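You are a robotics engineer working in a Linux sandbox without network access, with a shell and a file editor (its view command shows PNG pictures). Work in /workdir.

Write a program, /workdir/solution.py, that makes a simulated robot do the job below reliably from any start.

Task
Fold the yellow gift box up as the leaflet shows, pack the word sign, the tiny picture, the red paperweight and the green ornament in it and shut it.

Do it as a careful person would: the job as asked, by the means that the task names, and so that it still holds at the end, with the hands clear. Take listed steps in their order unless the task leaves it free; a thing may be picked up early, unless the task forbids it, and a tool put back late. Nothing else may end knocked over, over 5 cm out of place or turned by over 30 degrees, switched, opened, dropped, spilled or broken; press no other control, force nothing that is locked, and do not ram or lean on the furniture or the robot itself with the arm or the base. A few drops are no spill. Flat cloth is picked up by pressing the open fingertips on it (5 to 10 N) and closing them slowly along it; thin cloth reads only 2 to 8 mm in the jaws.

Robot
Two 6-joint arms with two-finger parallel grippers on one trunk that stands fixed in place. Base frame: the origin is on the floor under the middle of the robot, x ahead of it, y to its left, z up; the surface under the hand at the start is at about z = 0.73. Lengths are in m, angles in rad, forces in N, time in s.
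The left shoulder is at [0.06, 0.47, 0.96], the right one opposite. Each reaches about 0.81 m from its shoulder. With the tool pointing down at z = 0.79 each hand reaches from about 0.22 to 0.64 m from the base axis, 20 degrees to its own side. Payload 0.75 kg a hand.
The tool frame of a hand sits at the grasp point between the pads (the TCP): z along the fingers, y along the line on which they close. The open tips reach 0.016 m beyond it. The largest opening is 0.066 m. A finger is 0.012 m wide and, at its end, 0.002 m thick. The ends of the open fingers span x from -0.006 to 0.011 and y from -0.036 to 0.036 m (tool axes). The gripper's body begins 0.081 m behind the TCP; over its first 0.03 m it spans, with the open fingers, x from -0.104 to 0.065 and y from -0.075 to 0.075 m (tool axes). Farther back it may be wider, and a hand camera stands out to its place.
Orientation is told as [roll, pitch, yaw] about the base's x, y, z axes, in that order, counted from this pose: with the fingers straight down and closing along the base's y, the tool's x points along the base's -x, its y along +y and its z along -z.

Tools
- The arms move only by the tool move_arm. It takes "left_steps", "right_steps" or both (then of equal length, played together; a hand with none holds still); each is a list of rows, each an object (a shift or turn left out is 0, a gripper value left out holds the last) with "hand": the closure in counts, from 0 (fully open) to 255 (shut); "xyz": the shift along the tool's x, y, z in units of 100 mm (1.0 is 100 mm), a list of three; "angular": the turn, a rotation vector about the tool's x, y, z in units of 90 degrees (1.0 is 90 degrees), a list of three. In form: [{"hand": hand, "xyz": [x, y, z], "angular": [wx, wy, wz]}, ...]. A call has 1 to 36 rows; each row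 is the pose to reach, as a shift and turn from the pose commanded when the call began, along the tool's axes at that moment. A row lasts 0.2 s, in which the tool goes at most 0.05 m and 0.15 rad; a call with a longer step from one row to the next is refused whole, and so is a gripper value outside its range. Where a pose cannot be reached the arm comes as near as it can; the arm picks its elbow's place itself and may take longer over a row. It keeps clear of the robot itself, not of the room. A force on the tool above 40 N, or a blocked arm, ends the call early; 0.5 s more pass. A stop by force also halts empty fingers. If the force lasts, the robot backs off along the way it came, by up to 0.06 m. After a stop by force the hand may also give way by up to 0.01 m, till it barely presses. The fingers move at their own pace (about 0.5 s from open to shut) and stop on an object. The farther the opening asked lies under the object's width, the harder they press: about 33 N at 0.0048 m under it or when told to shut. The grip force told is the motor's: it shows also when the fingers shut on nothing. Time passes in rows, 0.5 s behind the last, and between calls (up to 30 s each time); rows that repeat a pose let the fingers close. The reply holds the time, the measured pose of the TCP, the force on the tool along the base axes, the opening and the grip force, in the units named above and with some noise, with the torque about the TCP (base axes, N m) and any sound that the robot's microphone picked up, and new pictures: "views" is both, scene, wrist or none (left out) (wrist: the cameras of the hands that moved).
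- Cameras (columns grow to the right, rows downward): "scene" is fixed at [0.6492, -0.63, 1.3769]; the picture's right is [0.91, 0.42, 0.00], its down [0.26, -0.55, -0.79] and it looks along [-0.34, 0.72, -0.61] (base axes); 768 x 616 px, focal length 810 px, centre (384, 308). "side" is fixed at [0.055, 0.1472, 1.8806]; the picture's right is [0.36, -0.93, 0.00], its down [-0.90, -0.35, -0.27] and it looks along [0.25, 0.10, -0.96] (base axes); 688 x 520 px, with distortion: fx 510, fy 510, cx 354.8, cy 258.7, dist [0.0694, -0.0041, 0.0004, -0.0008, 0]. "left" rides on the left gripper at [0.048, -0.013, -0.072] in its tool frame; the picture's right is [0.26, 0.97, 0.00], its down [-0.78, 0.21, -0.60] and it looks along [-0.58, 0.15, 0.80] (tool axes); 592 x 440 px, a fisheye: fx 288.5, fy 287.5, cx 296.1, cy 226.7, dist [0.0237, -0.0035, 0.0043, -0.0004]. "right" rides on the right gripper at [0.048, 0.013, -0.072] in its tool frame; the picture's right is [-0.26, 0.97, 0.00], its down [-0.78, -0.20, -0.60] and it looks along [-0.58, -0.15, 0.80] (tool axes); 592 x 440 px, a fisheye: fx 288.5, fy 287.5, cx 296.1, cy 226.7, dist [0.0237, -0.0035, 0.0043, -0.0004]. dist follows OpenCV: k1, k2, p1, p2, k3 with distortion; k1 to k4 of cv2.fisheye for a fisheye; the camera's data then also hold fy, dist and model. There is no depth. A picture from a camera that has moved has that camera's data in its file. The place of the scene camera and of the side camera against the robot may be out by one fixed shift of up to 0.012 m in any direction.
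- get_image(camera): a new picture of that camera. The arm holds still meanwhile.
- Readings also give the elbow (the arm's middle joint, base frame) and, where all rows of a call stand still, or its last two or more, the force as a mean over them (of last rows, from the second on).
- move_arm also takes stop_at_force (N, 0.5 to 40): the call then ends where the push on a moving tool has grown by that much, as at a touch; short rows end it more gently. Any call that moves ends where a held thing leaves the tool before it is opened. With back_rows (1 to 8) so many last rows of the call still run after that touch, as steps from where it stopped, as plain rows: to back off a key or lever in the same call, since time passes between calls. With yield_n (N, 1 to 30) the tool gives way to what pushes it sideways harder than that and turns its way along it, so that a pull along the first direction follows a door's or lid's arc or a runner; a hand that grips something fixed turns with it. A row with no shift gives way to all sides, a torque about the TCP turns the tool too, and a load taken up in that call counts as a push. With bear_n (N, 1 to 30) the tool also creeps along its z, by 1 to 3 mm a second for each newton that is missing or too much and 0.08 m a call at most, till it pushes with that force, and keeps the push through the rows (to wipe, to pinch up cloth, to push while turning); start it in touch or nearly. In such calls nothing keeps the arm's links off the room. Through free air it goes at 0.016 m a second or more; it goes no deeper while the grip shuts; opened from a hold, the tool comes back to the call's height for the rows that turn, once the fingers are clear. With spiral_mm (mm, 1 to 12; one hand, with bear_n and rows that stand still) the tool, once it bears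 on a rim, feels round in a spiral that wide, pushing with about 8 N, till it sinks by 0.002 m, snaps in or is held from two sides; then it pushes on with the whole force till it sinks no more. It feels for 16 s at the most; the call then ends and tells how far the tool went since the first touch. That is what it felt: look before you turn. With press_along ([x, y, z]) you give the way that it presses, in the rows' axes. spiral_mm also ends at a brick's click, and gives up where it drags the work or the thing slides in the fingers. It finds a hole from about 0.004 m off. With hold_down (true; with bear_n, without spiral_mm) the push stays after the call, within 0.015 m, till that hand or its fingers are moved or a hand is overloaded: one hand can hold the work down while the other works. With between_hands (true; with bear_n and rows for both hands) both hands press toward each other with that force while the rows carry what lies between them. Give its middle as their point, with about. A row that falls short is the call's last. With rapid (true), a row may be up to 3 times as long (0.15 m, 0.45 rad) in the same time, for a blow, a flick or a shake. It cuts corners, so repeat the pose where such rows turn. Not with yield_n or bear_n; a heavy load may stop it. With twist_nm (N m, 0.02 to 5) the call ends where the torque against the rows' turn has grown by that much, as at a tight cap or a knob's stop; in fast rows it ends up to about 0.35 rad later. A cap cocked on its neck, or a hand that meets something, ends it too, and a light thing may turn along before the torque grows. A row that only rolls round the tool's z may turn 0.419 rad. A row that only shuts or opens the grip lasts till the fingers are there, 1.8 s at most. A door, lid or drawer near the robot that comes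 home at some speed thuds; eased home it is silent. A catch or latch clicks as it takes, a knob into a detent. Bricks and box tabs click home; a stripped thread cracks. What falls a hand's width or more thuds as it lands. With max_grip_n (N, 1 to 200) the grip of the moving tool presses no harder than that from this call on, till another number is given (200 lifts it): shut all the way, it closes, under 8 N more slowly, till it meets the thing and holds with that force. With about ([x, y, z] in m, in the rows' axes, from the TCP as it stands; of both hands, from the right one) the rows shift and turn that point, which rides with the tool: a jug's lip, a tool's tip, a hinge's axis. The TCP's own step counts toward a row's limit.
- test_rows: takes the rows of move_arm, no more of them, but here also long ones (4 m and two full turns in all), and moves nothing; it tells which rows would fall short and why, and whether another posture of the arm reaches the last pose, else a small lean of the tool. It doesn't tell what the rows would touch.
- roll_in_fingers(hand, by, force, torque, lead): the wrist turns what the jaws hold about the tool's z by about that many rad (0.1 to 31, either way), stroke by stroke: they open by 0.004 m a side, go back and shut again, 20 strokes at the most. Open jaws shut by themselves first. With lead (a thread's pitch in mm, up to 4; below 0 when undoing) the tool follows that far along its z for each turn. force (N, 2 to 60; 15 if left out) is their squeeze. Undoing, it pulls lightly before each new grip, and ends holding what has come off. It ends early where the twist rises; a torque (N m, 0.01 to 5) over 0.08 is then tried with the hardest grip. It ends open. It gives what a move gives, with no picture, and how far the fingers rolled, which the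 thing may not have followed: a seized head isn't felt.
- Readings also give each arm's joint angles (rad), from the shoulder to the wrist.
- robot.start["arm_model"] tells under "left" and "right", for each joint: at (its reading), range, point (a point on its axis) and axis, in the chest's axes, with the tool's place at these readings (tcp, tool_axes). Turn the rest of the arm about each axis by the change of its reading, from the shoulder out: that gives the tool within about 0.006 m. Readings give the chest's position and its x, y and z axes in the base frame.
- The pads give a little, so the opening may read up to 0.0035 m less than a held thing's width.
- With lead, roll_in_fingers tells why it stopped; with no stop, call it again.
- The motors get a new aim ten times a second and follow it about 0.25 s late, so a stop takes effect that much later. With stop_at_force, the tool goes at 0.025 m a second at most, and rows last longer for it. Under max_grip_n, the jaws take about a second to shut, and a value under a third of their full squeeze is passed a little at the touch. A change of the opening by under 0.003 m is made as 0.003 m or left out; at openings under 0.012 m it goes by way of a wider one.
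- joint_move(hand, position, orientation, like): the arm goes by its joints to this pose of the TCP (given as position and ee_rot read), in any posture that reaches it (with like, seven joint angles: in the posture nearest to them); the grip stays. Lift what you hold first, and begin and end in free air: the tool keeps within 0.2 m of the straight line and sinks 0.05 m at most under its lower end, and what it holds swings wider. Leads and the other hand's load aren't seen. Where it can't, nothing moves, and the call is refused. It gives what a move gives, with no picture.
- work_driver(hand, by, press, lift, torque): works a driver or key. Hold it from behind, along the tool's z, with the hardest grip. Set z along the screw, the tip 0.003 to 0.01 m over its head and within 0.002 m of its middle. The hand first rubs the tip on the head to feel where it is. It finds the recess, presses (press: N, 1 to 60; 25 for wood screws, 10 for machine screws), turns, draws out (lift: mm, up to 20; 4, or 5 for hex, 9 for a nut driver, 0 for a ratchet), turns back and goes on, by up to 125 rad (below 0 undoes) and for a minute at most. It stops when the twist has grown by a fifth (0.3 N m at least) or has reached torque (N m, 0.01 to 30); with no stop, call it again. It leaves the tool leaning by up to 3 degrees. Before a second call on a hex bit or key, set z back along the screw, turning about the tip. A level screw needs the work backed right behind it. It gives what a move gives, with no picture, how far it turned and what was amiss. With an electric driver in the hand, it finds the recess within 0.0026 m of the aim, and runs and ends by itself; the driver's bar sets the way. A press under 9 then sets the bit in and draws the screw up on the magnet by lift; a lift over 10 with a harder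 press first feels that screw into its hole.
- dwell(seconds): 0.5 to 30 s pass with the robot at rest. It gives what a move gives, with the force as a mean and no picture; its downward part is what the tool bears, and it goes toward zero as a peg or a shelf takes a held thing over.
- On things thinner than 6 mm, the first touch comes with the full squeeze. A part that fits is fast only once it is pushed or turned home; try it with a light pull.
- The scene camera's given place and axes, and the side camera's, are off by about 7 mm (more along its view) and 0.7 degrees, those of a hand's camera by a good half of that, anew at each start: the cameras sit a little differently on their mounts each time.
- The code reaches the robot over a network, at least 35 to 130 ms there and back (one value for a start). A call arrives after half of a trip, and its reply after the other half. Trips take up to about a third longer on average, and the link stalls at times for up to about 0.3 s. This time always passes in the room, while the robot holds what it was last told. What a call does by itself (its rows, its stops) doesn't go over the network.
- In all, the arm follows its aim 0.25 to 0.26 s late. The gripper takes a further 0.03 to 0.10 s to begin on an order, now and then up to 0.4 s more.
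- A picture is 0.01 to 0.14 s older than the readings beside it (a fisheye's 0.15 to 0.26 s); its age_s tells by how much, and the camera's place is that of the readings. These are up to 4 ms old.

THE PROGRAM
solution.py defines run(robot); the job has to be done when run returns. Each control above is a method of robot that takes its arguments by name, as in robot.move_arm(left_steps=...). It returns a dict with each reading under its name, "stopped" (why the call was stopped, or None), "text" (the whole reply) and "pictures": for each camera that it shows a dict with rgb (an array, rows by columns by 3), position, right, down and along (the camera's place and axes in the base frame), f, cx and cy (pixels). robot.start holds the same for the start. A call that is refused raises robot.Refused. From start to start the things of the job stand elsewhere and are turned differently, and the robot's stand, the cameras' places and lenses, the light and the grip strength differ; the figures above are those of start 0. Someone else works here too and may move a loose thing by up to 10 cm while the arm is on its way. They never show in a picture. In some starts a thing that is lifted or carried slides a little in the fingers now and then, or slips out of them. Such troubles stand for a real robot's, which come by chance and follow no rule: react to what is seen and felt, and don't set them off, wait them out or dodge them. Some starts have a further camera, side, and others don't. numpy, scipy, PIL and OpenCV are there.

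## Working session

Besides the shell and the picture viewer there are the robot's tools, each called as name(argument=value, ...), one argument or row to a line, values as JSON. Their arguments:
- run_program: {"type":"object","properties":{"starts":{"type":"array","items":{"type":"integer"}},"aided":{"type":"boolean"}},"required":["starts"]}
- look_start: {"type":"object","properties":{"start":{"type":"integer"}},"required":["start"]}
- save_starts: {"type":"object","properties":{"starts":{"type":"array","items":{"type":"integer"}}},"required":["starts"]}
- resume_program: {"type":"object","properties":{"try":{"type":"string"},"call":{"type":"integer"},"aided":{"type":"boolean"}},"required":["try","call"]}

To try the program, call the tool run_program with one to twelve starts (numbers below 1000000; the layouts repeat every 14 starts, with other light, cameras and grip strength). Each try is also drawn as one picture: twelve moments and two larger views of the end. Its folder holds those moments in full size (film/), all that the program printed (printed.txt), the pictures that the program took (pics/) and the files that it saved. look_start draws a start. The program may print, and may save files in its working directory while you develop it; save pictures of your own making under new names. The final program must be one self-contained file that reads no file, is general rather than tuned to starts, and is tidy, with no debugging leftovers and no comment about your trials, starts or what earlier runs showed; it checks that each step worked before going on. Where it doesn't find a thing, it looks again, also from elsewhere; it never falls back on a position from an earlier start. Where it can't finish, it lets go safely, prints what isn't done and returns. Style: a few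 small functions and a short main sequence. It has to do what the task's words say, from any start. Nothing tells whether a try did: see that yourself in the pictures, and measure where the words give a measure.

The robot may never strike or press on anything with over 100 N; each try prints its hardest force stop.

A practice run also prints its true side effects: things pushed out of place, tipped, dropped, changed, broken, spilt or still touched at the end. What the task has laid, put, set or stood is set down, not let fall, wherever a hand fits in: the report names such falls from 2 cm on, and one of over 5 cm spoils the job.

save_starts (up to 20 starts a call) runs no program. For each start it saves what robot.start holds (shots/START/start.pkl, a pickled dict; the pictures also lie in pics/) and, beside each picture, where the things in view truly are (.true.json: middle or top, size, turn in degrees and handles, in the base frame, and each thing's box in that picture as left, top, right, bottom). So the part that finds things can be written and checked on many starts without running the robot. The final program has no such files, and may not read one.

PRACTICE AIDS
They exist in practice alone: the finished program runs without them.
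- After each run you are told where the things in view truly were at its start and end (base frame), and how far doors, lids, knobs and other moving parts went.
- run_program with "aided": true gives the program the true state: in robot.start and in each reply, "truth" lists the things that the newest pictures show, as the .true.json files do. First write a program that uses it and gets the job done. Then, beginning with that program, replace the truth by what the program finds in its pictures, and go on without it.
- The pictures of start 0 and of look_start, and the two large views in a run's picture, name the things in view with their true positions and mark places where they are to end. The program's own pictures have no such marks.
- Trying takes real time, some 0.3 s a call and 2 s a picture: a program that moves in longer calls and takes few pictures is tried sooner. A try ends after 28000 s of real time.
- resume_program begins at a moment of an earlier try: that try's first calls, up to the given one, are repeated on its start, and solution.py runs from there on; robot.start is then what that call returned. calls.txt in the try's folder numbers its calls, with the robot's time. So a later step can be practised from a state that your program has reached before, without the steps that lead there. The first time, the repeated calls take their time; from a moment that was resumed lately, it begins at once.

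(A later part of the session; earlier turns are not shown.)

```bash
cd /workdir; python3 -c "import mujoco; print(mujoco.__version__)"
cat > mont.py <<'E'
import cv2, numpy as np, sys
def mont(paths,out,cols=2,w=None,labels=None):
    ims=[cv2.imread(p) if isinstance(p,str) else p for p in paths]
    w=w or ims[0].shape[1]
    ims=[cv2.resize(i,(w,int(i.shape[0]*w/i.shape[1])),interpolation=cv2.INTER_AREA if w<i.shape[1] else cv2.INTER_CUBIC) for i in ims]
    h=max(i.shape[0] for i in ims)
    ims=[np.pad(i,((0,h-i.shape[0]),(0,0),(0,0))) for i in ims]
    for k,(i,p) in enumerate(zip(ims,paths)):
        t=labels[k] if labels else (p.split('/')[-1][:-4] if isinstance(p,str) else str(k))
        cv2.putText(i,t,(4,16),0,0.55,(0,0,255),2)
    while len(ims)%cols: ims.append(np.zeros_like(ims[0]))
    cv2.imwrite(out,np.vstack([np.hstack(ims[i:i+cols]) for i in range(0,len(ims),cols)]))
if __name__=='__main__':
    mont(sys.argv[3:],'pics/m.png',int(sys.argv[1]),int(sys.argv[2]))
E
R=runs/002_start5/pics; python3 mont.py 3 592 $R/058_left.png $R/059_left.png $R/060_left.png $R/079_left.png $R/060_scene.png $R/079_scene.png
```

```text
3.10.0
```

View /workdir/pics/m.png

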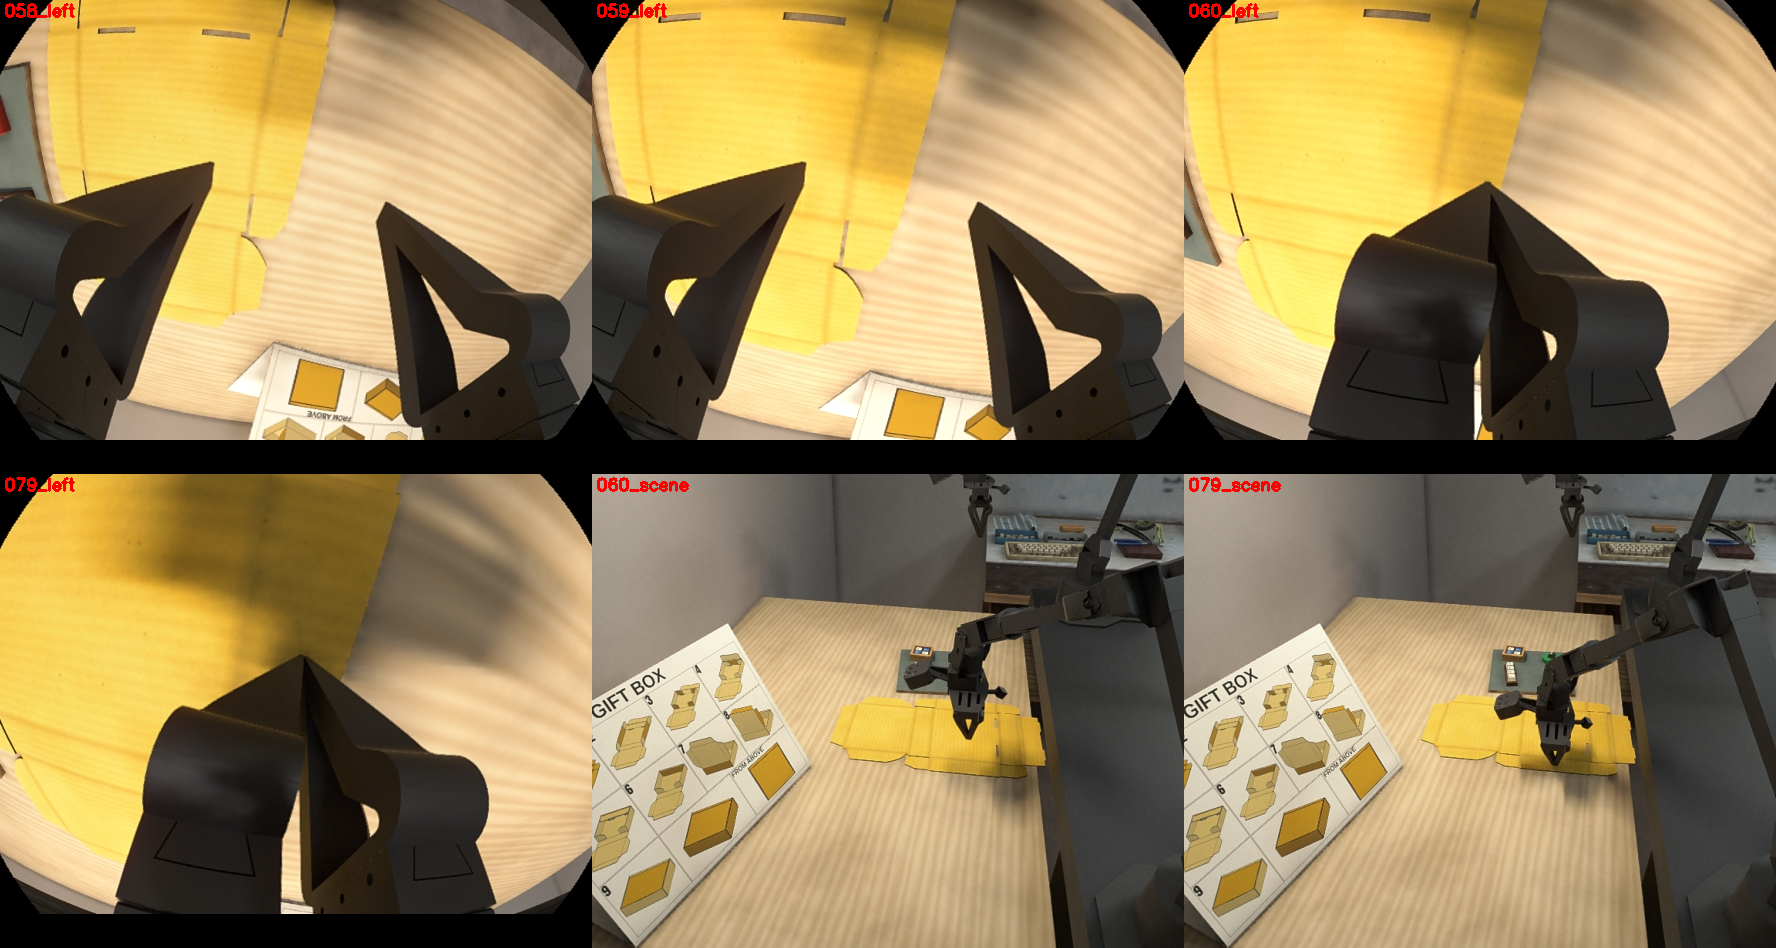

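```bash
cd /workdir; cat > agg.py <<'E'
import json,glob,numpy as np,collections
acc=collections.defaultdict(lambda:collections.defaultdict(list))
for s in range(14):
    th={}
    for f in glob.glob(f'shots/{s}/pics/*.true.json'):
        for t in json.load(open(f))['things']: th[t['name']]=t
    b=th['yellow gift box']; c=np.array(b['centre'][:2])
    v=np.array(th['yellow gift box back wall']['centre'][:2])-th['yellow gift box inner wall']['centre'][:2]
    a=np.arctan2(v[1],v[0])-np.pi/2
    R=np.array([[np.cos(a),np.sin(a)],[-np.sin(a),np.cos(a)]])
    for n,t in th.items():
        if not n.startswith('yellow'): continue
        for k in ['centre','pivot','top']:
            if k in t: acc[n][k].append(R@(np.array(t[k][:2])-c))
        if 'handles' in t: acc[n]['h'].append(R@(np.array(t['handles'][0][:2])-c))
        if 'axis' in t: acc[n]['ax'].append(R@np.array(t['axis'][:2])/1000)
for n,d in sorted(acc.items()):
    print(n[16:],len(d['centre']),{k:np.round(np.mean(v,0)*1000,1).tolist() for k,v in d.items() if len(v)})
E
python3 agg.py
cat > geo.py <<'E'
import numpy as np, cv2, json
def loadpic(path):
    p=json.load(open(path[:-4]+'.json')); p={k:(np.array(v) if isinstance(v,list) else v) for k,v in p.items()}
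    p['rgb']=cv2.imread(path)[:,:,::-1].copy(); return p
def campose(p):
    T=np.eye(4); R=np.array([p['right'],p['down'],p['along']]).T
    u,_,v=np.linalg.svd(R); T[:3,:3]=u@v; T[:3,3]=p['position']; return T
def proj(p,X,T=None):
    T=campose(p) if T is None else T
    c=(np.asarray(X)-T[:3,3])@T[:3,:3]
    x,y,z=c[...,0],c[...,1],c[...,2]
    m=p.get('model')
    if m=='fisheye':
        r=np.hypot(x,y)+1e-12; t=np.arctan2(r,z); k=p['dist']; t2=t*t
        s=t*(1+t2*(k[0]+t2*(k[1]+t2*(k[2]+t2*k[3]))))/r
        u,v=x*s,y*s
    else:
        u,v=x/z,y/z
        if m=='radial':
            k=p['dist']; r2=u*u+v*v; g=1+r2*(k[0]+r2*(k[1]+r2*k[4]))
            u,v=u*g+2*k[2]*u*v+k[3]*(r2+2*u*u),v*g+k[2]*(r2+2*v*v)+2*k[3]*u*v
    return np.stack([p['cx']+p['f']*u,p['cy']+p.get('fy',p['f'])*v],-1)
def rectify(p,c,yaw,xr,yr,res,z=0.732,T=None):
    xs=np.arange(*xr,res); ys=np.arange(yr[1],yr[0],-res)
    X,Y=np.meshgrid(xs,ys); ca,sa=np.cos(yaw),np.sin(yaw)
    P=np.stack([c[0]+ca*X-sa*Y,c[1]+sa*X+ca*Y,np.full_like(X,z)],-1)
    uv=proj(p,P,T).astype(np.float32)
    return cv2.remap(p['rgb'],uv[...,0],uv[...,1],cv2.INTER_CUBIC)
E
python3 -c "
from geo import *
ims=[]
for s,c,y in [(0,(0.325,0.118),-18),(13,(0.362,0.204),-74)]:
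    p=loadpic(f'shots/{s}/pics/000_scene.png')
    ims.append(rectify(p,c,np.radians(y),(-0.16,0.16),(-0.19,0.31),0.0005))
cv2.imwrite('pics/m.png',np.hstack(ims)[:,:,::-1])
"
```

```text
Traceback (most recent call last):
  File "/workdir/agg.py", line 8, in <module>
    v=np.array(th['yellow gift box back wall']['centre'][:2])-th['yellow gift box inner wall']['centre'][:2]
                                                              ~~^^^^^^^^^^^^^^^^^^^^^^^^^^^^^^
KeyError: 'yellow gift box inner wall'
```

View /workdir/pics/m.png

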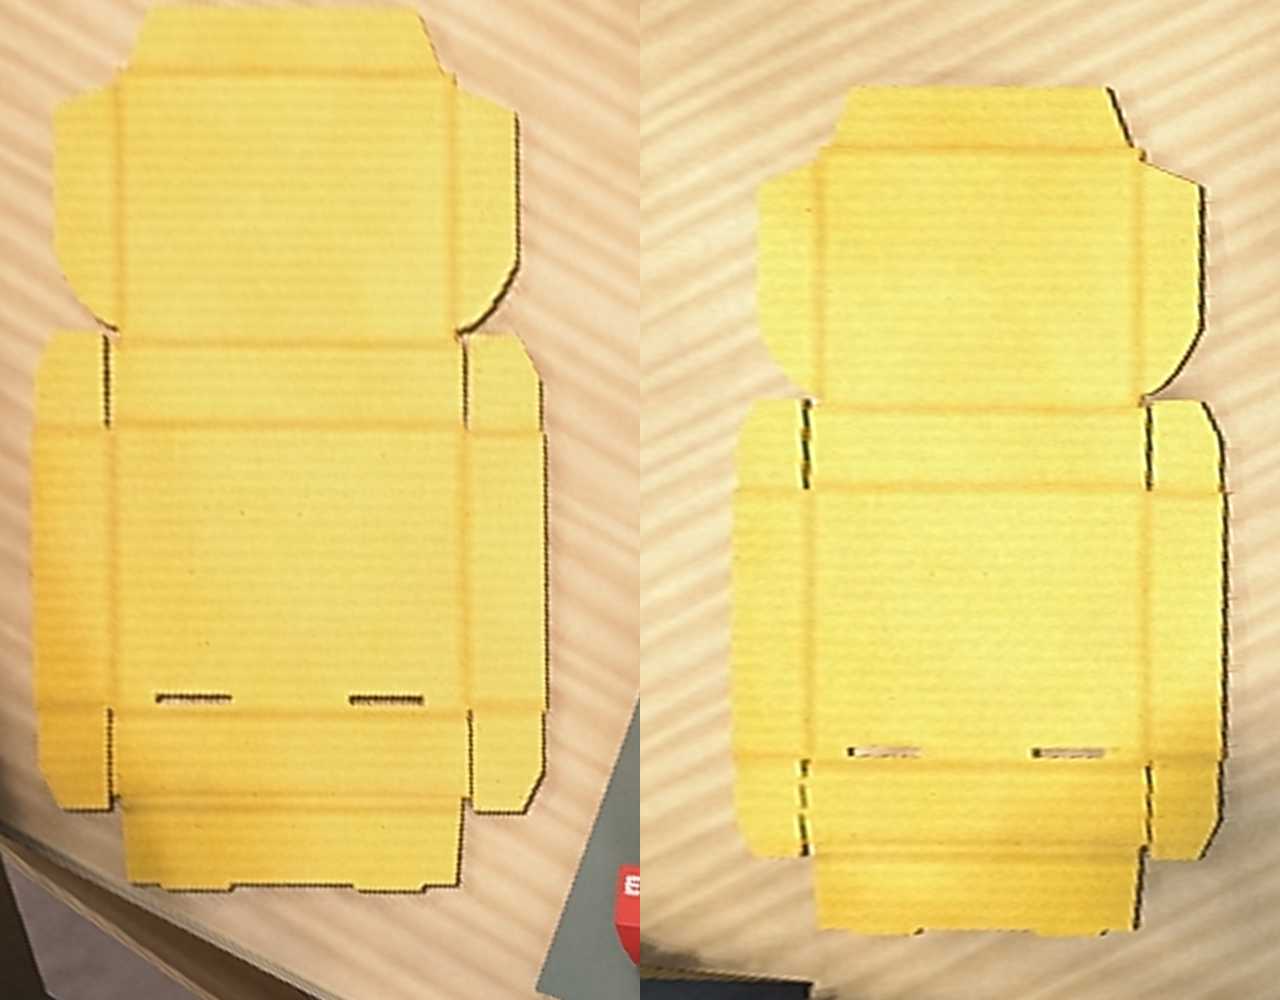

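```bash
cd /workdir; sed -i "s/    v=np.array(th\['yellow gift box back wall'\].*/    v=np.array(th['yellow gift box back wall']['centre'][:2])-th['yellow gift box front wall']['centre'][:2]/" agg.py; python3 agg.py
```

```text
Traceback (most recent call last):
  File "/workdir/agg.py", line 8, in <module>
    v=np.array(th['yellow gift box back wall']['centre'][:2])-th['yellow gift box front wall']['centre'][:2]
                                                              ~~^^^^^^^^^^^^^^^^^^^^^^^^^^^^^^
KeyError: 'yellow gift box front wall'
```

```bash
cd /workdir; sed -i "s/    v=np.array(th\['yellow gift box back wall'\].*/    if 'yellow gift box front wall' not in th or 'yellow gift box back wall' not in th: continue\n&/" agg.py; python3 agg.py
```

```text
 13 {'centre': [0.0, 0.0]}
back wall 13 {'centre': [-0.0, 90.4], 'pivot': [-0.1, 70.6], 'ax': [1.0, 0.0]}
front wall 13 {'centre': [-0.0, -90.2], 'pivot': [-0.2, -70.6], 'ax': [-1.0, -0.0]}
inner wall 9 {'centre': [-0.1, -135.7], 'pivot': [-0.2, -116.4], 'h': [-0.3, -146.8], 'ax': [-1.0, -0.0]}
inside 0 {'top': [0.1, 1.7]}
left back ear 12 {'centre': [-104.8, 89.6], 'pivot': [-105.7, 67.1], 'h': [-96.9, 105.7], 'ax': [1.0, 0.0]}
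left front ear 7 {'centre': [-104.9, -91.3], 'pivot': [-105.8, -67.3], 'h': [-97.1, -109.6], 'ax': [-1.0, -0.0]}
left lid wing 2 {'centre': [-95.5, 177.4], 'pivot': [-81.5, 174.9], 'h': [-103.9, 185.6], 'ax': [-0.0, 1.0]}
left side 13 {'centre': [-105.3, 0.0], 'pivot': [-85.5, 0.0], 'ax': [-0.0, 1.0]}
lid 8 {'centre': [0.1, 175.4], 'pivot': [0.1, 109.7], 'ax': [1.0, 0.0]}
right back ear 10 {'centre': [104.7, 89.5], 'pivot': [105.7, 67.1], 'h': [100.6, 105.6], 'ax': [1.0, 0.0]}
right front ear 11 {'centre': [105.0, -91.5], 'pivot': [105.8, -67.2], 'h': [100.7, -109.7], 'ax': [-1.0, -0.0]}
right lid wing 5 {'centre': [95.7, 178.0], 'pivot': [81.0, 175.4], 'h': [104.0, 185.9], 'ax': [-0.0, -1.0]}
right side 13 {'centre': [105.2, -0.2], 'pivot': [85.6, -0.2], 'ax': [0.0, -1.0]}
wall top 10 {'centre': [-0.2, -113.0], 'pivot': [-0.0, -109.5], 'ax': [-1.0, -0.0]}
```

```bash
cd /workdir
cat > lib.py <<'E'
import numpy as np, pickle
from scipy.spatial.transform import Rotation as Rot
R0=np.diag([-1.,1,-1])
SG={'left':-1,'right':1}
def rx(a): c,s=np.cos(a),np.sin(a); return np.array([[1,0,0],[0,c,-s],[0,s,c]])
def ry(a): c,s=np.cos(a),np.sin(a); return np.array([[c,0,s],[0,1,0],[-s,0,c]])
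def rz(a): c,s=np.cos(a),np.sin(a); return np.array([[c,-s,0],[s,c,0],[0,0,1]])
def pose(p,R=np.eye(3)):
    T=np.eye(4); T[:3,:3]=R; T[:3,3]=p; return T
inv=np.linalg.inv
D=np.radians
def unit(v): v=np.asarray(v,float); return v/np.linalg.norm(v)
def shoulder(h): return np.array([0.06,-0.47*SG[h],0.96])
def chain(h,q):
    s=SG[h]; p=shoulder(h); R=rz(s*q[0]); P=[p,p]; A=[s*R[:,2],R[:,1]]
    R=R@ry(q[1]); p=p+R@[0.06,0,0.3]; P.append(p); A.append(R[:,1])
    R=R@ry(q[2]); p=p+R@[0,0,0.3]; P.append(p); A.append(s*R[:,2])
    R=R@rz(s*q[3]); P.append(p); A.append(R[:,1])
    R=R@ry(q[4]); P.append(p); A.append(s*R[:,2])
    p=p+R@[0,0,0.2]; R=R@rz(s*q[5])
    return pose(p,R),np.array(P),np.array(A)
def fk(h,q): return chain(h,q)[0]
def jac(h,q):
    T,P,A=chain(h,q); return np.vstack([np.cross(A,T[:3,3]-P).T,A.T])
def wrap(a): return (a+np.pi)%(2*np.pi)-np.pi
def ik(h,T,near=None):
    s=SG[h]; w=T[:3,3]-0.2*T[:3,2]-shoulder(h); a=np.arctan2(w[1],w[0]); r=np.hypot(*w[:2]); d=np.linalg.norm(w)
    L=np.hypot(.06,.3); o=np.arctan2(.06,.3)
    if d>L+.3: return None
    q2=np.arctan2(r,w[2])-np.arccos((L*L+d*d-.09)/(2*L*d))-o
    q4=np.pi-np.arccos((L*L+.09-d*d)/(2*L*.3))+o
    M=(rz(a)@ry(q2+q4)).T@T[:3,:3]
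    b=np.arccos(np.clip(M[2,2],-1,1)); u=np.arctan2(M[1,2],M[0,2]); v=np.arctan2(M[2,1],-M[2,0])
    c=[np.array([s*a,q2,q4,s*u,b,s*v]),np.array([s*a,q2,q4,s*wrap(u+np.pi),-b,s*wrap(v+np.pi)])]
    if near is None: return c[0]
    return min(c,key=lambda q:np.abs(q-near).sum())
def q6(l): return np.array(l)[[0,1,3,4,5,6]]
def rpose(r,h): return pose(r[h+'_position'],Rot.from_euler('xyz',r[h+'_ee_rot']).as_matrix()@R0)
def tool(z,y):
    z=unit(z); y=unit(np.asarray(y)-np.dot(y,z)*z); return np.array([np.cross(y,z),y,z]).T
def lerp(A,B,t):
    return pose(A[:3,3]*(1-t)+B[:3,3]*t,A[:3,:3]@Rot.from_rotvec(t*Rot.from_matrix(A[:3,:3].T@B[:3,:3]).as_rotvec()).as_matrix())
def dist(A,B): return np.linalg.norm(A[:3,3]-B[:3,3]),Rot.from_matrix(A[:3,:3].T@B[:3,:3]).magnitude()
np.set_printoptions(precision=4,suppress=True,linewidth=200)
class Dev:
    """raw commanded-pose control with a log"""
    def __init__(s,robot):
        s.robot=robot; s.r=robot.start; s.cmd={h:rpose(s.r,h) for h in SG}; s.log=[]
    def note(s,r,tag=''):
        s.r=r
        s.log.append(dict(r={k:v for k,v in r.items() if k not in('text',)},cmd={h:s.cmd[h].copy() for h in SG},tag=tag))
        if r['stopped']: print('STOP',r['stopped'])
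        return r
    def save(s): pickle.dump(s.log,open('log.pkl','wb'))
    def jm(s,h,T):
        q=ik(h,T)
        r=s.robot.joint_move(hand=h,position=T[:3,3].tolist(),orientation=Rot.from_matrix(T[:3,:3]@R0).as_euler('xyz').tolist(),like=np.insert(q,2,0).tolist())
        s.cmd[h]=T.copy(); return s.note(r)
    def rows(s,h,Ts,grip=None,tag='',**kw):
        rows=[]
        for T in Ts:
            d=inv(s.cmd[h])@T
            x={'xyz':(d[:3,3]*10).tolist(),'angular':(Rot.from_matrix(d[:3,:3]).as_rotvec()/(np.pi/2)).tolist()}
            if grip is not None: x['hand']=grip
            rows.append(x)
        r=s.robot.move_arm(**{h+'_steps':rows},**kw); s.cmd[h]=Ts[-1].copy()
        if r['stopped'] and 'measured one' in r['stopped']: s.cmd[h]=rpose(r,h)
        return s.note(r,tag)
    def go(s,h,T,step=0.025,hold=0,**kw):
        a,b=dist(s.cmd[h],T); n=max(1,int(np.ceil(max(a/step,b/0.12))))
        return s.rows(h,[lerp(s.cmd[h],T,(i+1)/n) for i in range(n)]+[T]*hold,**kw)
    def ang(s):
        return {t['name'][16:]:t['now'] for t in s.r.get('truth',[]) if 'now' in t and abs(t['now'])>0.3}
    def box(s):
        return [(t['centre'],t['yaw'],t['tilt']) for t in s.r.get('truth',[]) if t['name']=='yellow gift box']
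E
cat > solution.py <<'E'
import sys; sys.path.insert(0,'/workdir')
from lib import *
def run(robot):
    d=Dev(robot); rng=np.random.default_rng(0)
    for h in ['left','right']:
        print(h,fk(h,q6(d.r[h+'_joint angles']))[:3,3],d.r[h+'_position'])
    for h,o in [('left','right'),('right','left')]:
        s=-SG[h]
        d.jm(o,pose([0.33,-0.36*s,1.0],R0))
        d.jm(h,pose([0.35,0.03*s,0.90],R0))
        for i in range(14):
            while 1:
                p=np.array([rng.uniform(0.30,0.50),rng.uniform(-0.06,0.10)*s-0.02,rng.uniform(0.79,0.88)])
                z=unit([rng.uniform(-0.2,0.7),-s*rng.uniform(-0.2,0.9),-1]); a=rng.uniform(-1.2,1.2)
                T=pose(p,tool(z,[-np.sin(a),np.cos(a),0])); q=ik(h,T)
                if q is not None and q[2]>0.6 and q[4]>0.4 and abs(q[5])<2.6: break
            d.go(h,T,hold=1,views='wrist',grip=255 if i%2 else 0)
            for k in range(3):
                q2=q+rng.choice([-1,1],6)*0.05; T2=fk(h,q2)
                if T2[2,3]>0.785: d.go(h,T2)
        d.go(h,pose([0.35,0.1*s,0.95],R0))
    d.save()
E
```

```text
(no output)
```

run_program(
  starts=[5],
  aided=true,
)

```text
start 5: the program ran to its end; ended at 160 s after 102 calls; force stops 0; side effects: none; picture: runs/003_start5/film.png
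truly, at the start (base frame, m): yellow gift box middle [0.329, -0.023, 0.731], turned -89.0 degrees; word sign middle [0.449, -0.223, 0.75], turned -79.0 degrees; yellow gift box inside top [0.331, -0.023, 0.733], turned -89.0 degrees; tiny picture middle [0.452, -0.325, 0.748], turned -93.0 degrees; red paperweight middle [0.349, -0.226, 0.751], turned -71.0 degrees; green ornament middle [0.357, -0.321, 0.75], turned -105.0 degrees; yellow gift box back wall middle [0.419, -0.021, 0.731], turned to -0.0 degrees (shut 90.0, open 0.0); yellow gift box left side middle [0.326, 0.082, 0.731], turned to 0.0 degrees (shut 90.0, open 0.0); yellow gift box left back ear middle [0.416, 0.084, 0.731], turned to 0.0 degrees (shut 90.0, open 0.0); yellow gift box front wall middle [0.239, -0.026, 0.731], turned to -0.0 degrees (shut 90.0, open 0.0); yellow gift box left front ear middle [0.235, 0.079, 0.731], turned to 0.0 degrees (shut 90.0, open 0.0); yellow gift box right side middle [0.332, -0.128, 0.731], turned to 0.0 degrees (shut 90.0, open 0.0); yellow gift box wall top middle [0.216, -0.026, 0.731], turned to -0.0 degrees (shut 90.0, open 0.0); yellow gift box right back ear middle [0.421, -0.126, 0.731], turned to 0.0 degrees (shut 90.0, open 0.0); yellow gift box lid middle [0.504, -0.019, 0.731], turned to -0.0 degrees (shut 90.0, open 0.0); yellow gift box inner wall middle [0.193, -0.027, 0.731], turned to -0.0 degrees (shut 90.0, open 0.0)
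truly, at the end (base frame, m): yellow gift box middle [0.329, -0.023, 0.731], turned -89.0 degrees; word sign middle [0.449, -0.223, 0.75], turned -79.0 degrees; yellow gift box inside top [0.331, -0.023, 0.733], turned -89.0 degrees; tiny picture middle [0.452, -0.325, 0.748], turned -93.0 degrees; red paperweight middle [0.349, -0.226, 0.751], turned -71.0 degrees; green ornament middle [0.357, -0.321, 0.75], turned -105.0 degrees; yellow gift box right side middle [0.332, -0.128, 0.731], turned to 0.0 degrees (shut 90.0, open 0.0); yellow gift box right back ear middle [0.421, -0.126, 0.731], turned to 0.0 degrees (shut 90.0, open 0.0); yellow gift box right front ear middle [0.24, -0.13, 0.731], turned to 0.0 degrees (shut 90.0, open 0.0); yellow gift box back wall middle [0.419, -0.021, 0.731], turned to -0.0 degrees (shut 90.0, open 0.0); yellow gift box front wall middle [0.239, -0.026, 0.731], turned to -0.0 degrees (shut 90.0, open 0.0); yellow gift box wall top middle [0.216, -0.026, 0.731], turned to -0.0 degrees (shut 90.0, open 0.0); yellow gift box right lid wing middle [0.509, -0.114, 0.731], turned to 0.0 degrees (shut 90.0, open 0.0); gift board middle [0.402, -0.267, 0.734], turned -85.0 degrees; yellow gift box inner wall middle [0.193, -0.027, 0.731], turned to -0.0 degrees (shut 90.0, open 0.0); yellow gift box lid middle [0.504, -0.019, 0.731], turned to -0.0 degrees (shut 90.0, open 0.0)
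truly, parts that move: yellow gift box back wall turns from 90 (shut) to 0 (open) degrees: -0 at the start, -0 to -0 on the way, -0 at the end; yellow gift box left side turns from 90 (shut) to 0 (open) degrees: 0 at the start, 0 to 0 on the way, 0 at the end; yellow gift box left back ear turns from 90 (shut) to 0 (open) degrees: 0 at the start, 0 to 0 on the way, 0 at the end; yellow gift box front wall turns from 90 (shut) to 0 (open) degrees: -0 at the start, -0 to -0 on the way, -0 at the end; yellow gift box left front ear turns from 90 (shut) to 0 (open) degrees: 0 at the start, 0 to 0 on the way, 0 at the end; yellow gift box right side turns from 90 (shut) to 0 (open) degrees: 0 at the start, 0 to 0 on the way, 0 at the end; yellow gift box wall top turns from 90 (shut) to 0 (open) degrees: -0 at the start, -0 to -0 on the way, -0 at the end; yellow gift box right back ear turns from 90 (shut) to 0 (open) degrees: 0 at the start, 0 to 0 on the way, 0 at the end
left [0.3515 0.0062 0.9648] [0.352, 0.007, 0.9651]
right [ 0.3426 -0.4003  1.0518] [0.3423, -0.4005, 1.0518]
```

```bash
cd /workdir; ls runs/003_start5; cat > an1.py <<'E'
from lib import *
import sys
L=pickle.load(open(sys.argv[1],'rb'))
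for h in SG:
    E=[];S=[];G=[];TAU=[];prev=None;fe=[]
    for l in L:
        qc=ik(h,l['cmd'][h]); qm=q6(l['r'][h+'_joint angles'])
        fe.append(fk(h,qm)[:3,3]-l['r'][h+'_position'])
        if prev is not None and np.abs(qc-prev).max()>0.01:
            E.append(qc-qm); S.append(qc-prev); T,P,A=chain(h,qm)
            J=jac(h,qm); TAU.append(J.T@np.r_[l['r'][h+'_wrist_force'],l['r'][h+'_moment']])
            r=lambda p:np.hypot(*(p-shoulder(h))[:2])
            G.append([r(P[2]),r(P[3]),r(T[:3,3])])
        prev=qc
    E,S,G,TAU=map(np.array,(E,S,G,TAU)); print(h,'fk err',np.mean(fe,0),np.std(fe,0))
    for j in range(6):
        m=np.abs(S[:,j])>0.04
        X=np.c_[np.sign(S[m,j]),np.ones(m.sum())]
        c=np.linalg.lstsq(X,E[m,j],rcond=None)[0]; ct=np.linalg.lstsq(X,TAU[m,j],rcond=None)[0]
        X2=np.c_[X,G[m]]; c2=np.linalg.lstsq(X2,E[m,j],rcond=None)[0]
        X3=np.c_[X2,G[m]*X[:,:1]]; c3=np.linalg.lstsq(X3,E[m,j],rcond=None)[0]
        print(j,m.sum(),'e:',c,'sd %.4f'%np.std(E[m,j]-X@c),'tau',ct,'sd %.3f'%np.std(TAU[m,j]-X@ct),'| grav',c2,'sd %.4f %.4f'%(np.std(E[m,j]-X2@c2),np.std(E[m,j]-X3@c3)))
E
python3 an1.py runs/003_start5/log.pkl; python3 mont.py 5 380 $(ls runs/003_start5/pics/*.png | grep -v 000_ | head -20)
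```

```text
calls.txt
film
film.png
log.pkl
pics
printed.txt
solution.py
left fk err [ 0.0002 -0.0002 -0.0003] [0.0003 0.0003 0.0004]
0 35 e: [ 0.     -0.0003] sd 0.0023 tau [-0.0449 -0.0119] sd 0.724 | grav [ 0.     -0.0047 -0.0054 -0.0118  0.0206] sd 0.0021 0.0019
1 33 e: [ 0.0146 -0.021 ] sd 0.0042 tau [-0.5662  0.8208] sd 1.098 | grav [ 0.0153 -0.0157 -0.0811  0.0026  0.0219] sd 0.0031 0.0031
2 38 e: [ 0.0099 -0.0071] sd 0.0057 tau [-2.5871  0.034 ] sd 0.907 | grav [ 0.0093  0.0168  0.0596 -0.0598 -0.0161] sd 0.0052 0.0051
3 36 e: [0.0046 0.0001] sd 0.0058 tau [-0.0187 -0.0283] sd 0.237 | grav [ 0.0046  0.0031  0.0374 -0.0531  0.0257] sd 0.0057 0.0055
4 35 e: [0.0034 0.0008] sd 0.0041 tau [-0.0105 -0.0233] sd 2.021 | grav [ 0.0035 -0.0198 -0.0343  0.05    0.0076] sd 0.0035 0.0034
5 37 e: [ 0.0045 -0.0002] sd 0.0064 tau [-0.0107 -0.0071] sd 0.054 | grav [ 0.0047  0.0018 -0.0328 -0.0212  0.0288] sd 0.0062 0.0058
right fk err [ 0.0002  0.0003 -0.0004] [0.0003 0.0003 0.0004]
0 39 e: [0.0002 0.0007] sd 0.0028 tau [-0.1593  0.0217] sd 0.521 | grav [ 0.0001  0.0092  0.0768 -0.0635  0.0087] sd 0.0025 0.0023
1 37 e: [ 0.0154 -0.0224] sd 0.0072 tau [-0.6919  0.6215] sd 1.184 | grav [ 0.0163  0.0068 -0.2712  0.0995 -0.0289] sd 0.0057 0.0052
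2 43 e: [ 0.0093 -0.0053] sd 0.0053 tau [-2.4625  0.0289] sd 1.171 | grav [ 0.0097 -0.015  -0.0121 -0.0162  0.0379] sd 0.0052 0.0050
3 41 e: [ 0.0037 -0.0006] sd 0.0043 tau [-0.0453 -0.016 ] sd 0.180 | grav [ 0.0038  0.0002 -0.036   0.0361 -0.019 ] sd 0.0042 0.0042
4 42 e: [ 0.0044 -0.0003] sd 0.0038 tau [ 0.6836 -0.0115] sd 1.666 | grav [ 0.0043  0.0168 -0.0104  0.0043 -0.0311] sd 0.0035 0.0033
5 44 e: [0.0027 0.0023] sd 0.0058 tau [-0.0018  0.0049] sd 0.057 | grav [ 0.0027  0.0045  0.0837 -0.089   0.0404] sd 0.0055 0.0054
```

View /workdir/pics/m.png

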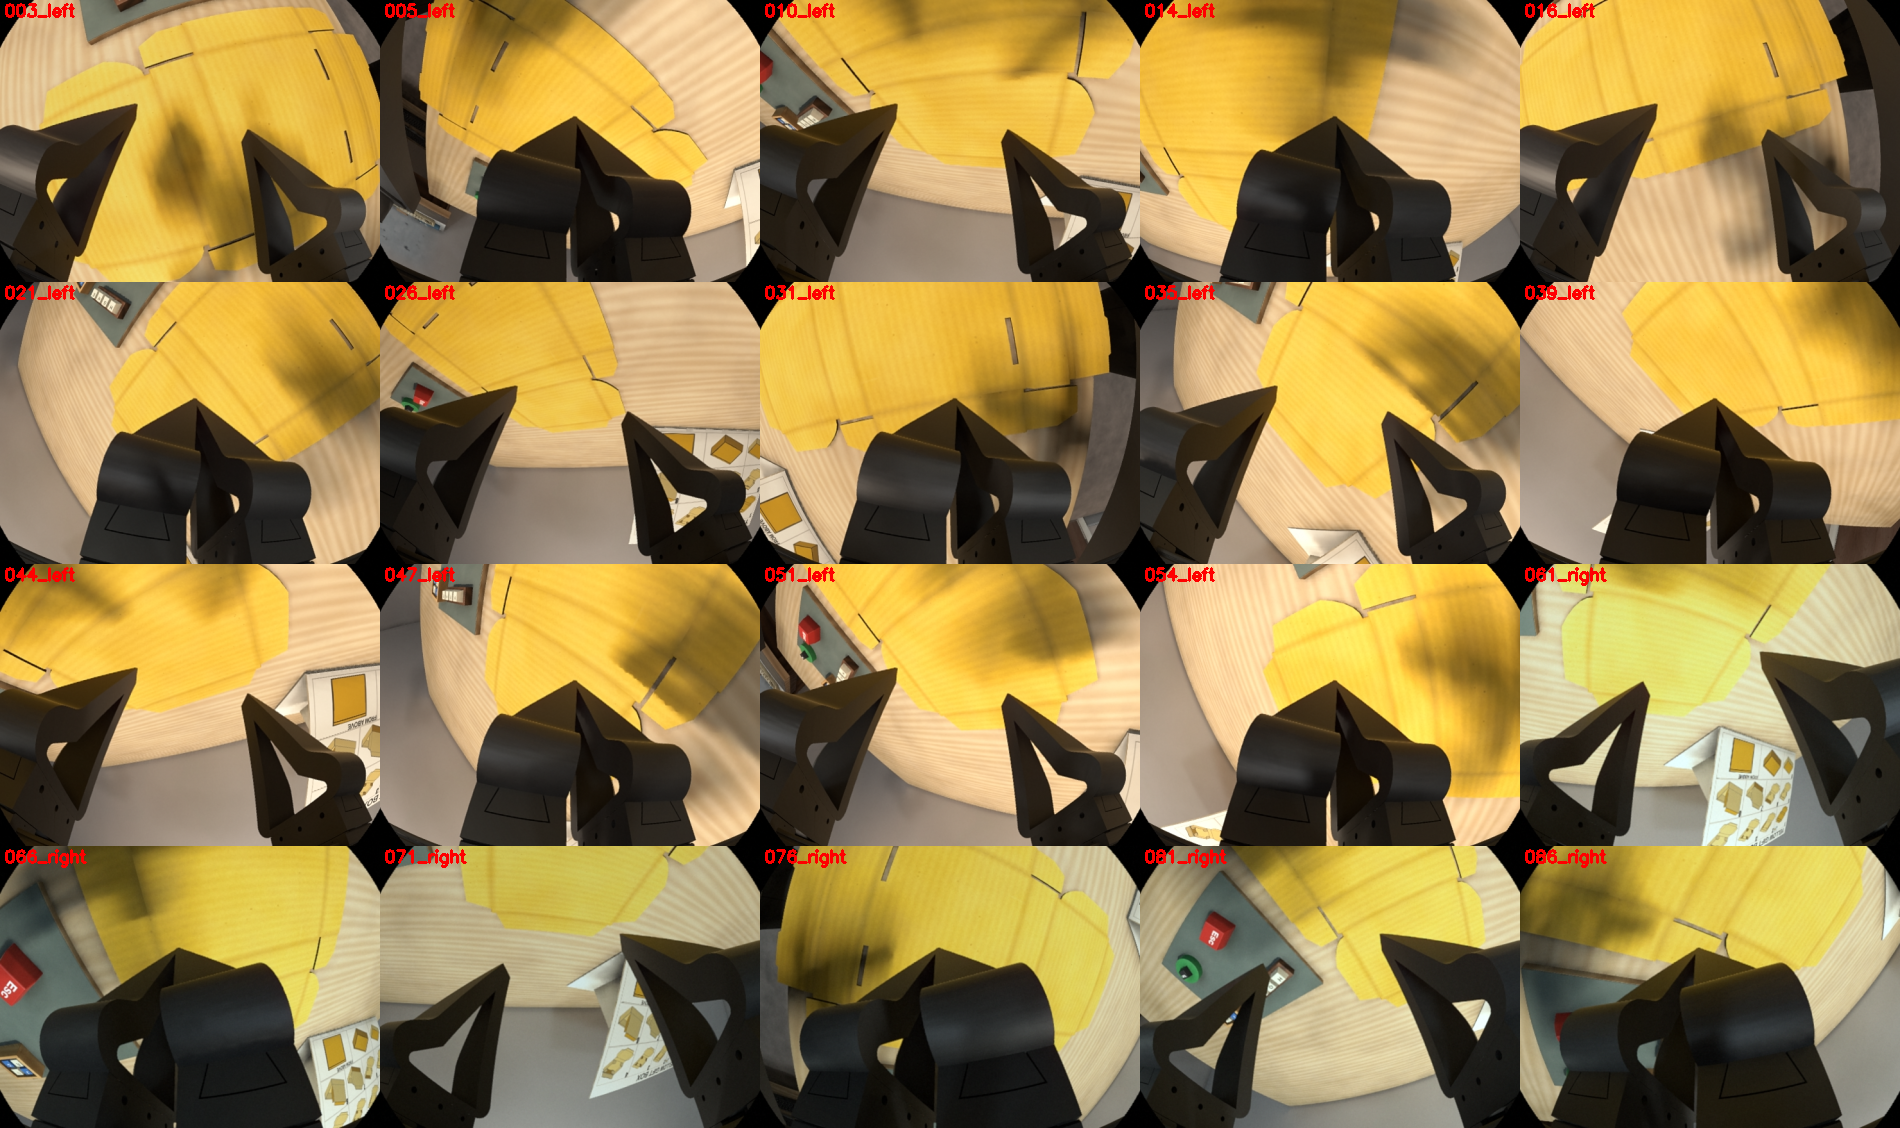

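```bash
cd /workdir; cat > fit0.py <<'E'
from lib import *
from geo import *
from scipy.optimize import least_squares
from scipy.ndimage import map_coordinates, gaussian_filter
HALF=np.array([(0,-154),(29,-154),(30,-157),(63,-157),(64,-154),(81.5,-154),(81.5,-109.5),(84.5,-109.5),(84.5,-68),(87,-68),(87,-117),(114,-117),(123,-100),(123,-67.2),(125,-67.2),(125,67.2),(123,67.2),(123,95),(113,113),(87,113),(87,68),(84.5,68),(84.5,109.7),(81.2,109.7),(81.2,115),(92,122),(104,135),(111,150),(111,222),(81.2,236),(81.2,241),(75,241),(63,272),(0,272)],float)
def samples(half,step=4.,skip=(8,9,19,20,21)):
    P=[];N=[];I=[]
    for i in range(len(half)-1):
        a,b=half[i],half[i+1]; l=np.linalg.norm(b-a)
        if l<7 or i in (7,9,19,21): continue
        n=max(1,int((l-4)/step)); t=(np.arange(n)+.5)/n*(l-4)/l+2/l
        for s in (1,-1):
            P.append((a+t[:,None]*(b-a))*[s,1]); N.append(np.tile(np.array([b[1]-a[1],a[0]-b[0]])/l*[s,1],(n,1))); I+=[i]*n
    return np.vstack(P)/1000,np.vstack(N),np.array(I)
def yellow(rgb):
    f=rgb.astype(np.float32)+8; return np.log(f[...,1]/f[...,2]), f[...,1]
def twist(x): return pose(x[:3],Rot.from_rotvec(x[3:]).as_matrix())
def match(p,Y,G,T,P,N,z,rad):
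    X=np.c_[P,np.full(len(P),z)]; u=proj(p,X,T); tg=proj(p,X+np.c_[-N[:,1],N[:,0],0*N[:,0]]*1e-3,T)-u; o=proj(p,X+np.c_[N,0*N[:,0]]*1e-3,T)-u
    n=np.c_[tg[:,1],-tg[:,0]]; n/=np.linalg.norm(n,axis=1)[:,None]; sc=(n*o).sum(1); n*=np.sign(sc)[:,None]
    s=np.arange(-rad-3,rad+3.01,.5); U=u[:,None]+n[:,None]*s[None,:,None]
    y=map_coordinates(Y,[U[...,1],U[...,0]],order=1,cval=np.nan); g=map_coordinates(G,[U[...,1],U[...,0]],order=1,cval=0)
    dy=y[:,4:-8]-y[:,8:-4]; ins=y[:,:-12]; ok=(ins>0.6)&(y[:,12:]<0.55)&(g[:,12:]>60)&(g[:,:-12]>60)
    dy=np.where(ok,np.nan_to_num(dy),0); k=dy.argmax(1); r=np.arange(len(k)); good=(dy[r,k]>0.15)&(k>0)&(k<dy.shape[1]-1)
    k=np.clip(k,1,dy.shape[1]-2); a,b,c=dy[r,k-1],dy[r,k],dy[r,k+1]; off=s[6:-6][k]+.25*(a-c)/np.minimum(a-2*b+c,-1e-6)
    return X,u+n*off[:,None],n,good,np.abs(sc),off
def fitpose(p,T,P,N,z=0.0025,rads=(30,20,12,6,3,3),piv=None):
    Y,G=yellow(p['rgb']); Y=gaussian_filter(Y,.6); T0=T.copy(); x=np.zeros(6); C=pose([0,0,0.09])
    for rad in rads:
        X,m,n,g,sc,off=match(p,Y,G,T,P,N,z,rad)
        f=lambda x:np.r_[((proj(p,X[g],T0@C@twist(x)@inv(C))-m[g])*n[g]).sum(1),x[:3]/0.01*rad/3,x[3:]/0.06*rad/3]
        x=least_squares(f,x,loss='cauchy',f_scale=rad/4,x_scale=[.01]*3+[.06]*3).x; T=T0@C@twist(x)@inv(C)
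    X,m,n,g,sc,off=match(p,Y,G,T,P,N,z,4)
    return T,g,off,sc
if __name__=='__main__':
    L=pickle.load(open('runs/003_start5/log.pkl','rb')); B=pose([0.329,-0.023,0.73],rz(D(-88.5)))
    P,N,I=samples(HALF); acc=0;wt=0; out=[]
    for l in L:
        for h,p in l['r']['pictures'].items():
            T0=inv(B)@campose(p); T,g,off,sc=fitpose(p,T0,P,N)
            Tt=inv(B)@rpose(l['r'],h); E=T@inv(T0)@Tt
            print(h,g.sum(),'%.2f'%np.median(np.abs(off[g])),((B@E)[:3,3]-(B@Tt)[:3,3])*1000,np.degrees(Rot.from_matrix((inv(Tt)@E)[:3,:3]).as_rotvec()))
            if g.sum()>70:
                im=rectify(p,(0,0),0,(-.135,.135),(-.17,.285),0.00033,0.0025,T).astype(float); w=(im[...,1]>75)*1.0/max(T[2,3],.1)**3
                acc=acc+im*w[...,None]; wt=wt+w
    cv2.imwrite('pics/m.png',(acc/(wt[...,None]+1e-9))[:,:,::-1].clip(0,255))
E
python3 fit0.py
```

```text
left 158 0.38 [ 4.1092  0.7545 12.4608] [-0.4552  2.1469  1.4025]
left 134 0.32 [0.5224 7.5848 6.0683] [ 1.6024 -0.2219  1.2667]
left 113 0.30 [-4.0018  6.9207  1.4105] [0.5894 1.2173 0.5758]
left 82 0.14 [-6.5564  1.2259  4.6988] [1.2853 1.8168 1.2541]
left 107 0.24 [ 4.0186 -3.5712 11.6099] [0.1036 1.0236 1.5134]
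left 99 0.20 [-2.0484  3.8371  8.7884] [0.8828 1.4276 0.3924]
left 168 0.20 [-0.9935  8.4759  0.7026] [0.4705 1.5123 0.5263]
left 85 0.18 [ 2.9397 -2.4868  8.3745] [-1.2575  0.9271  0.9673]
left 106 0.31 [-0.3422  4.5408  6.9611] [1.0313 0.6453 1.5135]
left 104 0.15 [-1.9646 -1.5332 -1.144 ] [-2.0177  2.3147  1.6229]
left 91 0.22 [-4.2316  8.0662 -1.761 ] [0.5257 1.1988 0.8357]
left 77 0.26 [0.4525 6.1009 6.642 ] [ 1.4352 -0.0141  0.7796]
left 129 0.28 [-3.2386  4.9607  8.3047] [ 1.0288 -0.5146  0.8909]
left 82 0.17 [-0.5223  1.1432  3.8921] [-1.647   1.1235  0.6132]
right 63 0.20 [ 5.9383 -4.214   1.3595] [-2.1203  2.191   0.9202]
right 96 0.17 [ 4.5202 -8.5855 -4.2983] [-2.4102  2.1462  1.2412]
right 108 0.22 [ 8.8758 -5.6108 -2.743 ] [0.4224 2.8625 1.6576]
right 119 0.35 [12.1741 -9.7113  0.9271] [2.792  0.5828 0.9292]
right 124 0.37 [ 9.3721 -3.6693  1.7445] [1.5344 3.2498 0.0872]
right 85 0.21 [11.8301 -9.9747  3.9388] [3.7451 0.0026 1.9054]
right 88 0.25 [ 5.4459 -4.7956 -2.1807] [-1.2517  2.7174 -0.111 ]
right 87 0.11 [ 7.0699 -4.3659  3.0264] [-2.2364  2.1849  0.0661]
right 155 0.25 [11.6422 -4.6662  3.1779] [0.799  3.4673 0.2046]
right 60 0.23 [ 6.7255 -2.9869  4.9153] [4.0028 4.4786 2.0258]
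right 143 0.34 [11.738  -1.9595  3.7581] [-0.4276  3.1314  0.6656]
right 56 0.18 [-4.8816 14.7689 11.8867] [3.7298 2.315  2.0812]
right 121 0.32 [ 9.084  -1.5539  2.6084] [-1.465   2.8572  0.6905]
right 81 0.22 [7.6133 0.5183 8.434 ] [-3.1846  0.626   0.6683][ WARN:0@6.139] global loadsave.cpp:1063 imwrite_ Unsupported depth image for selected encoder is fallbacked to CV_8U.
```

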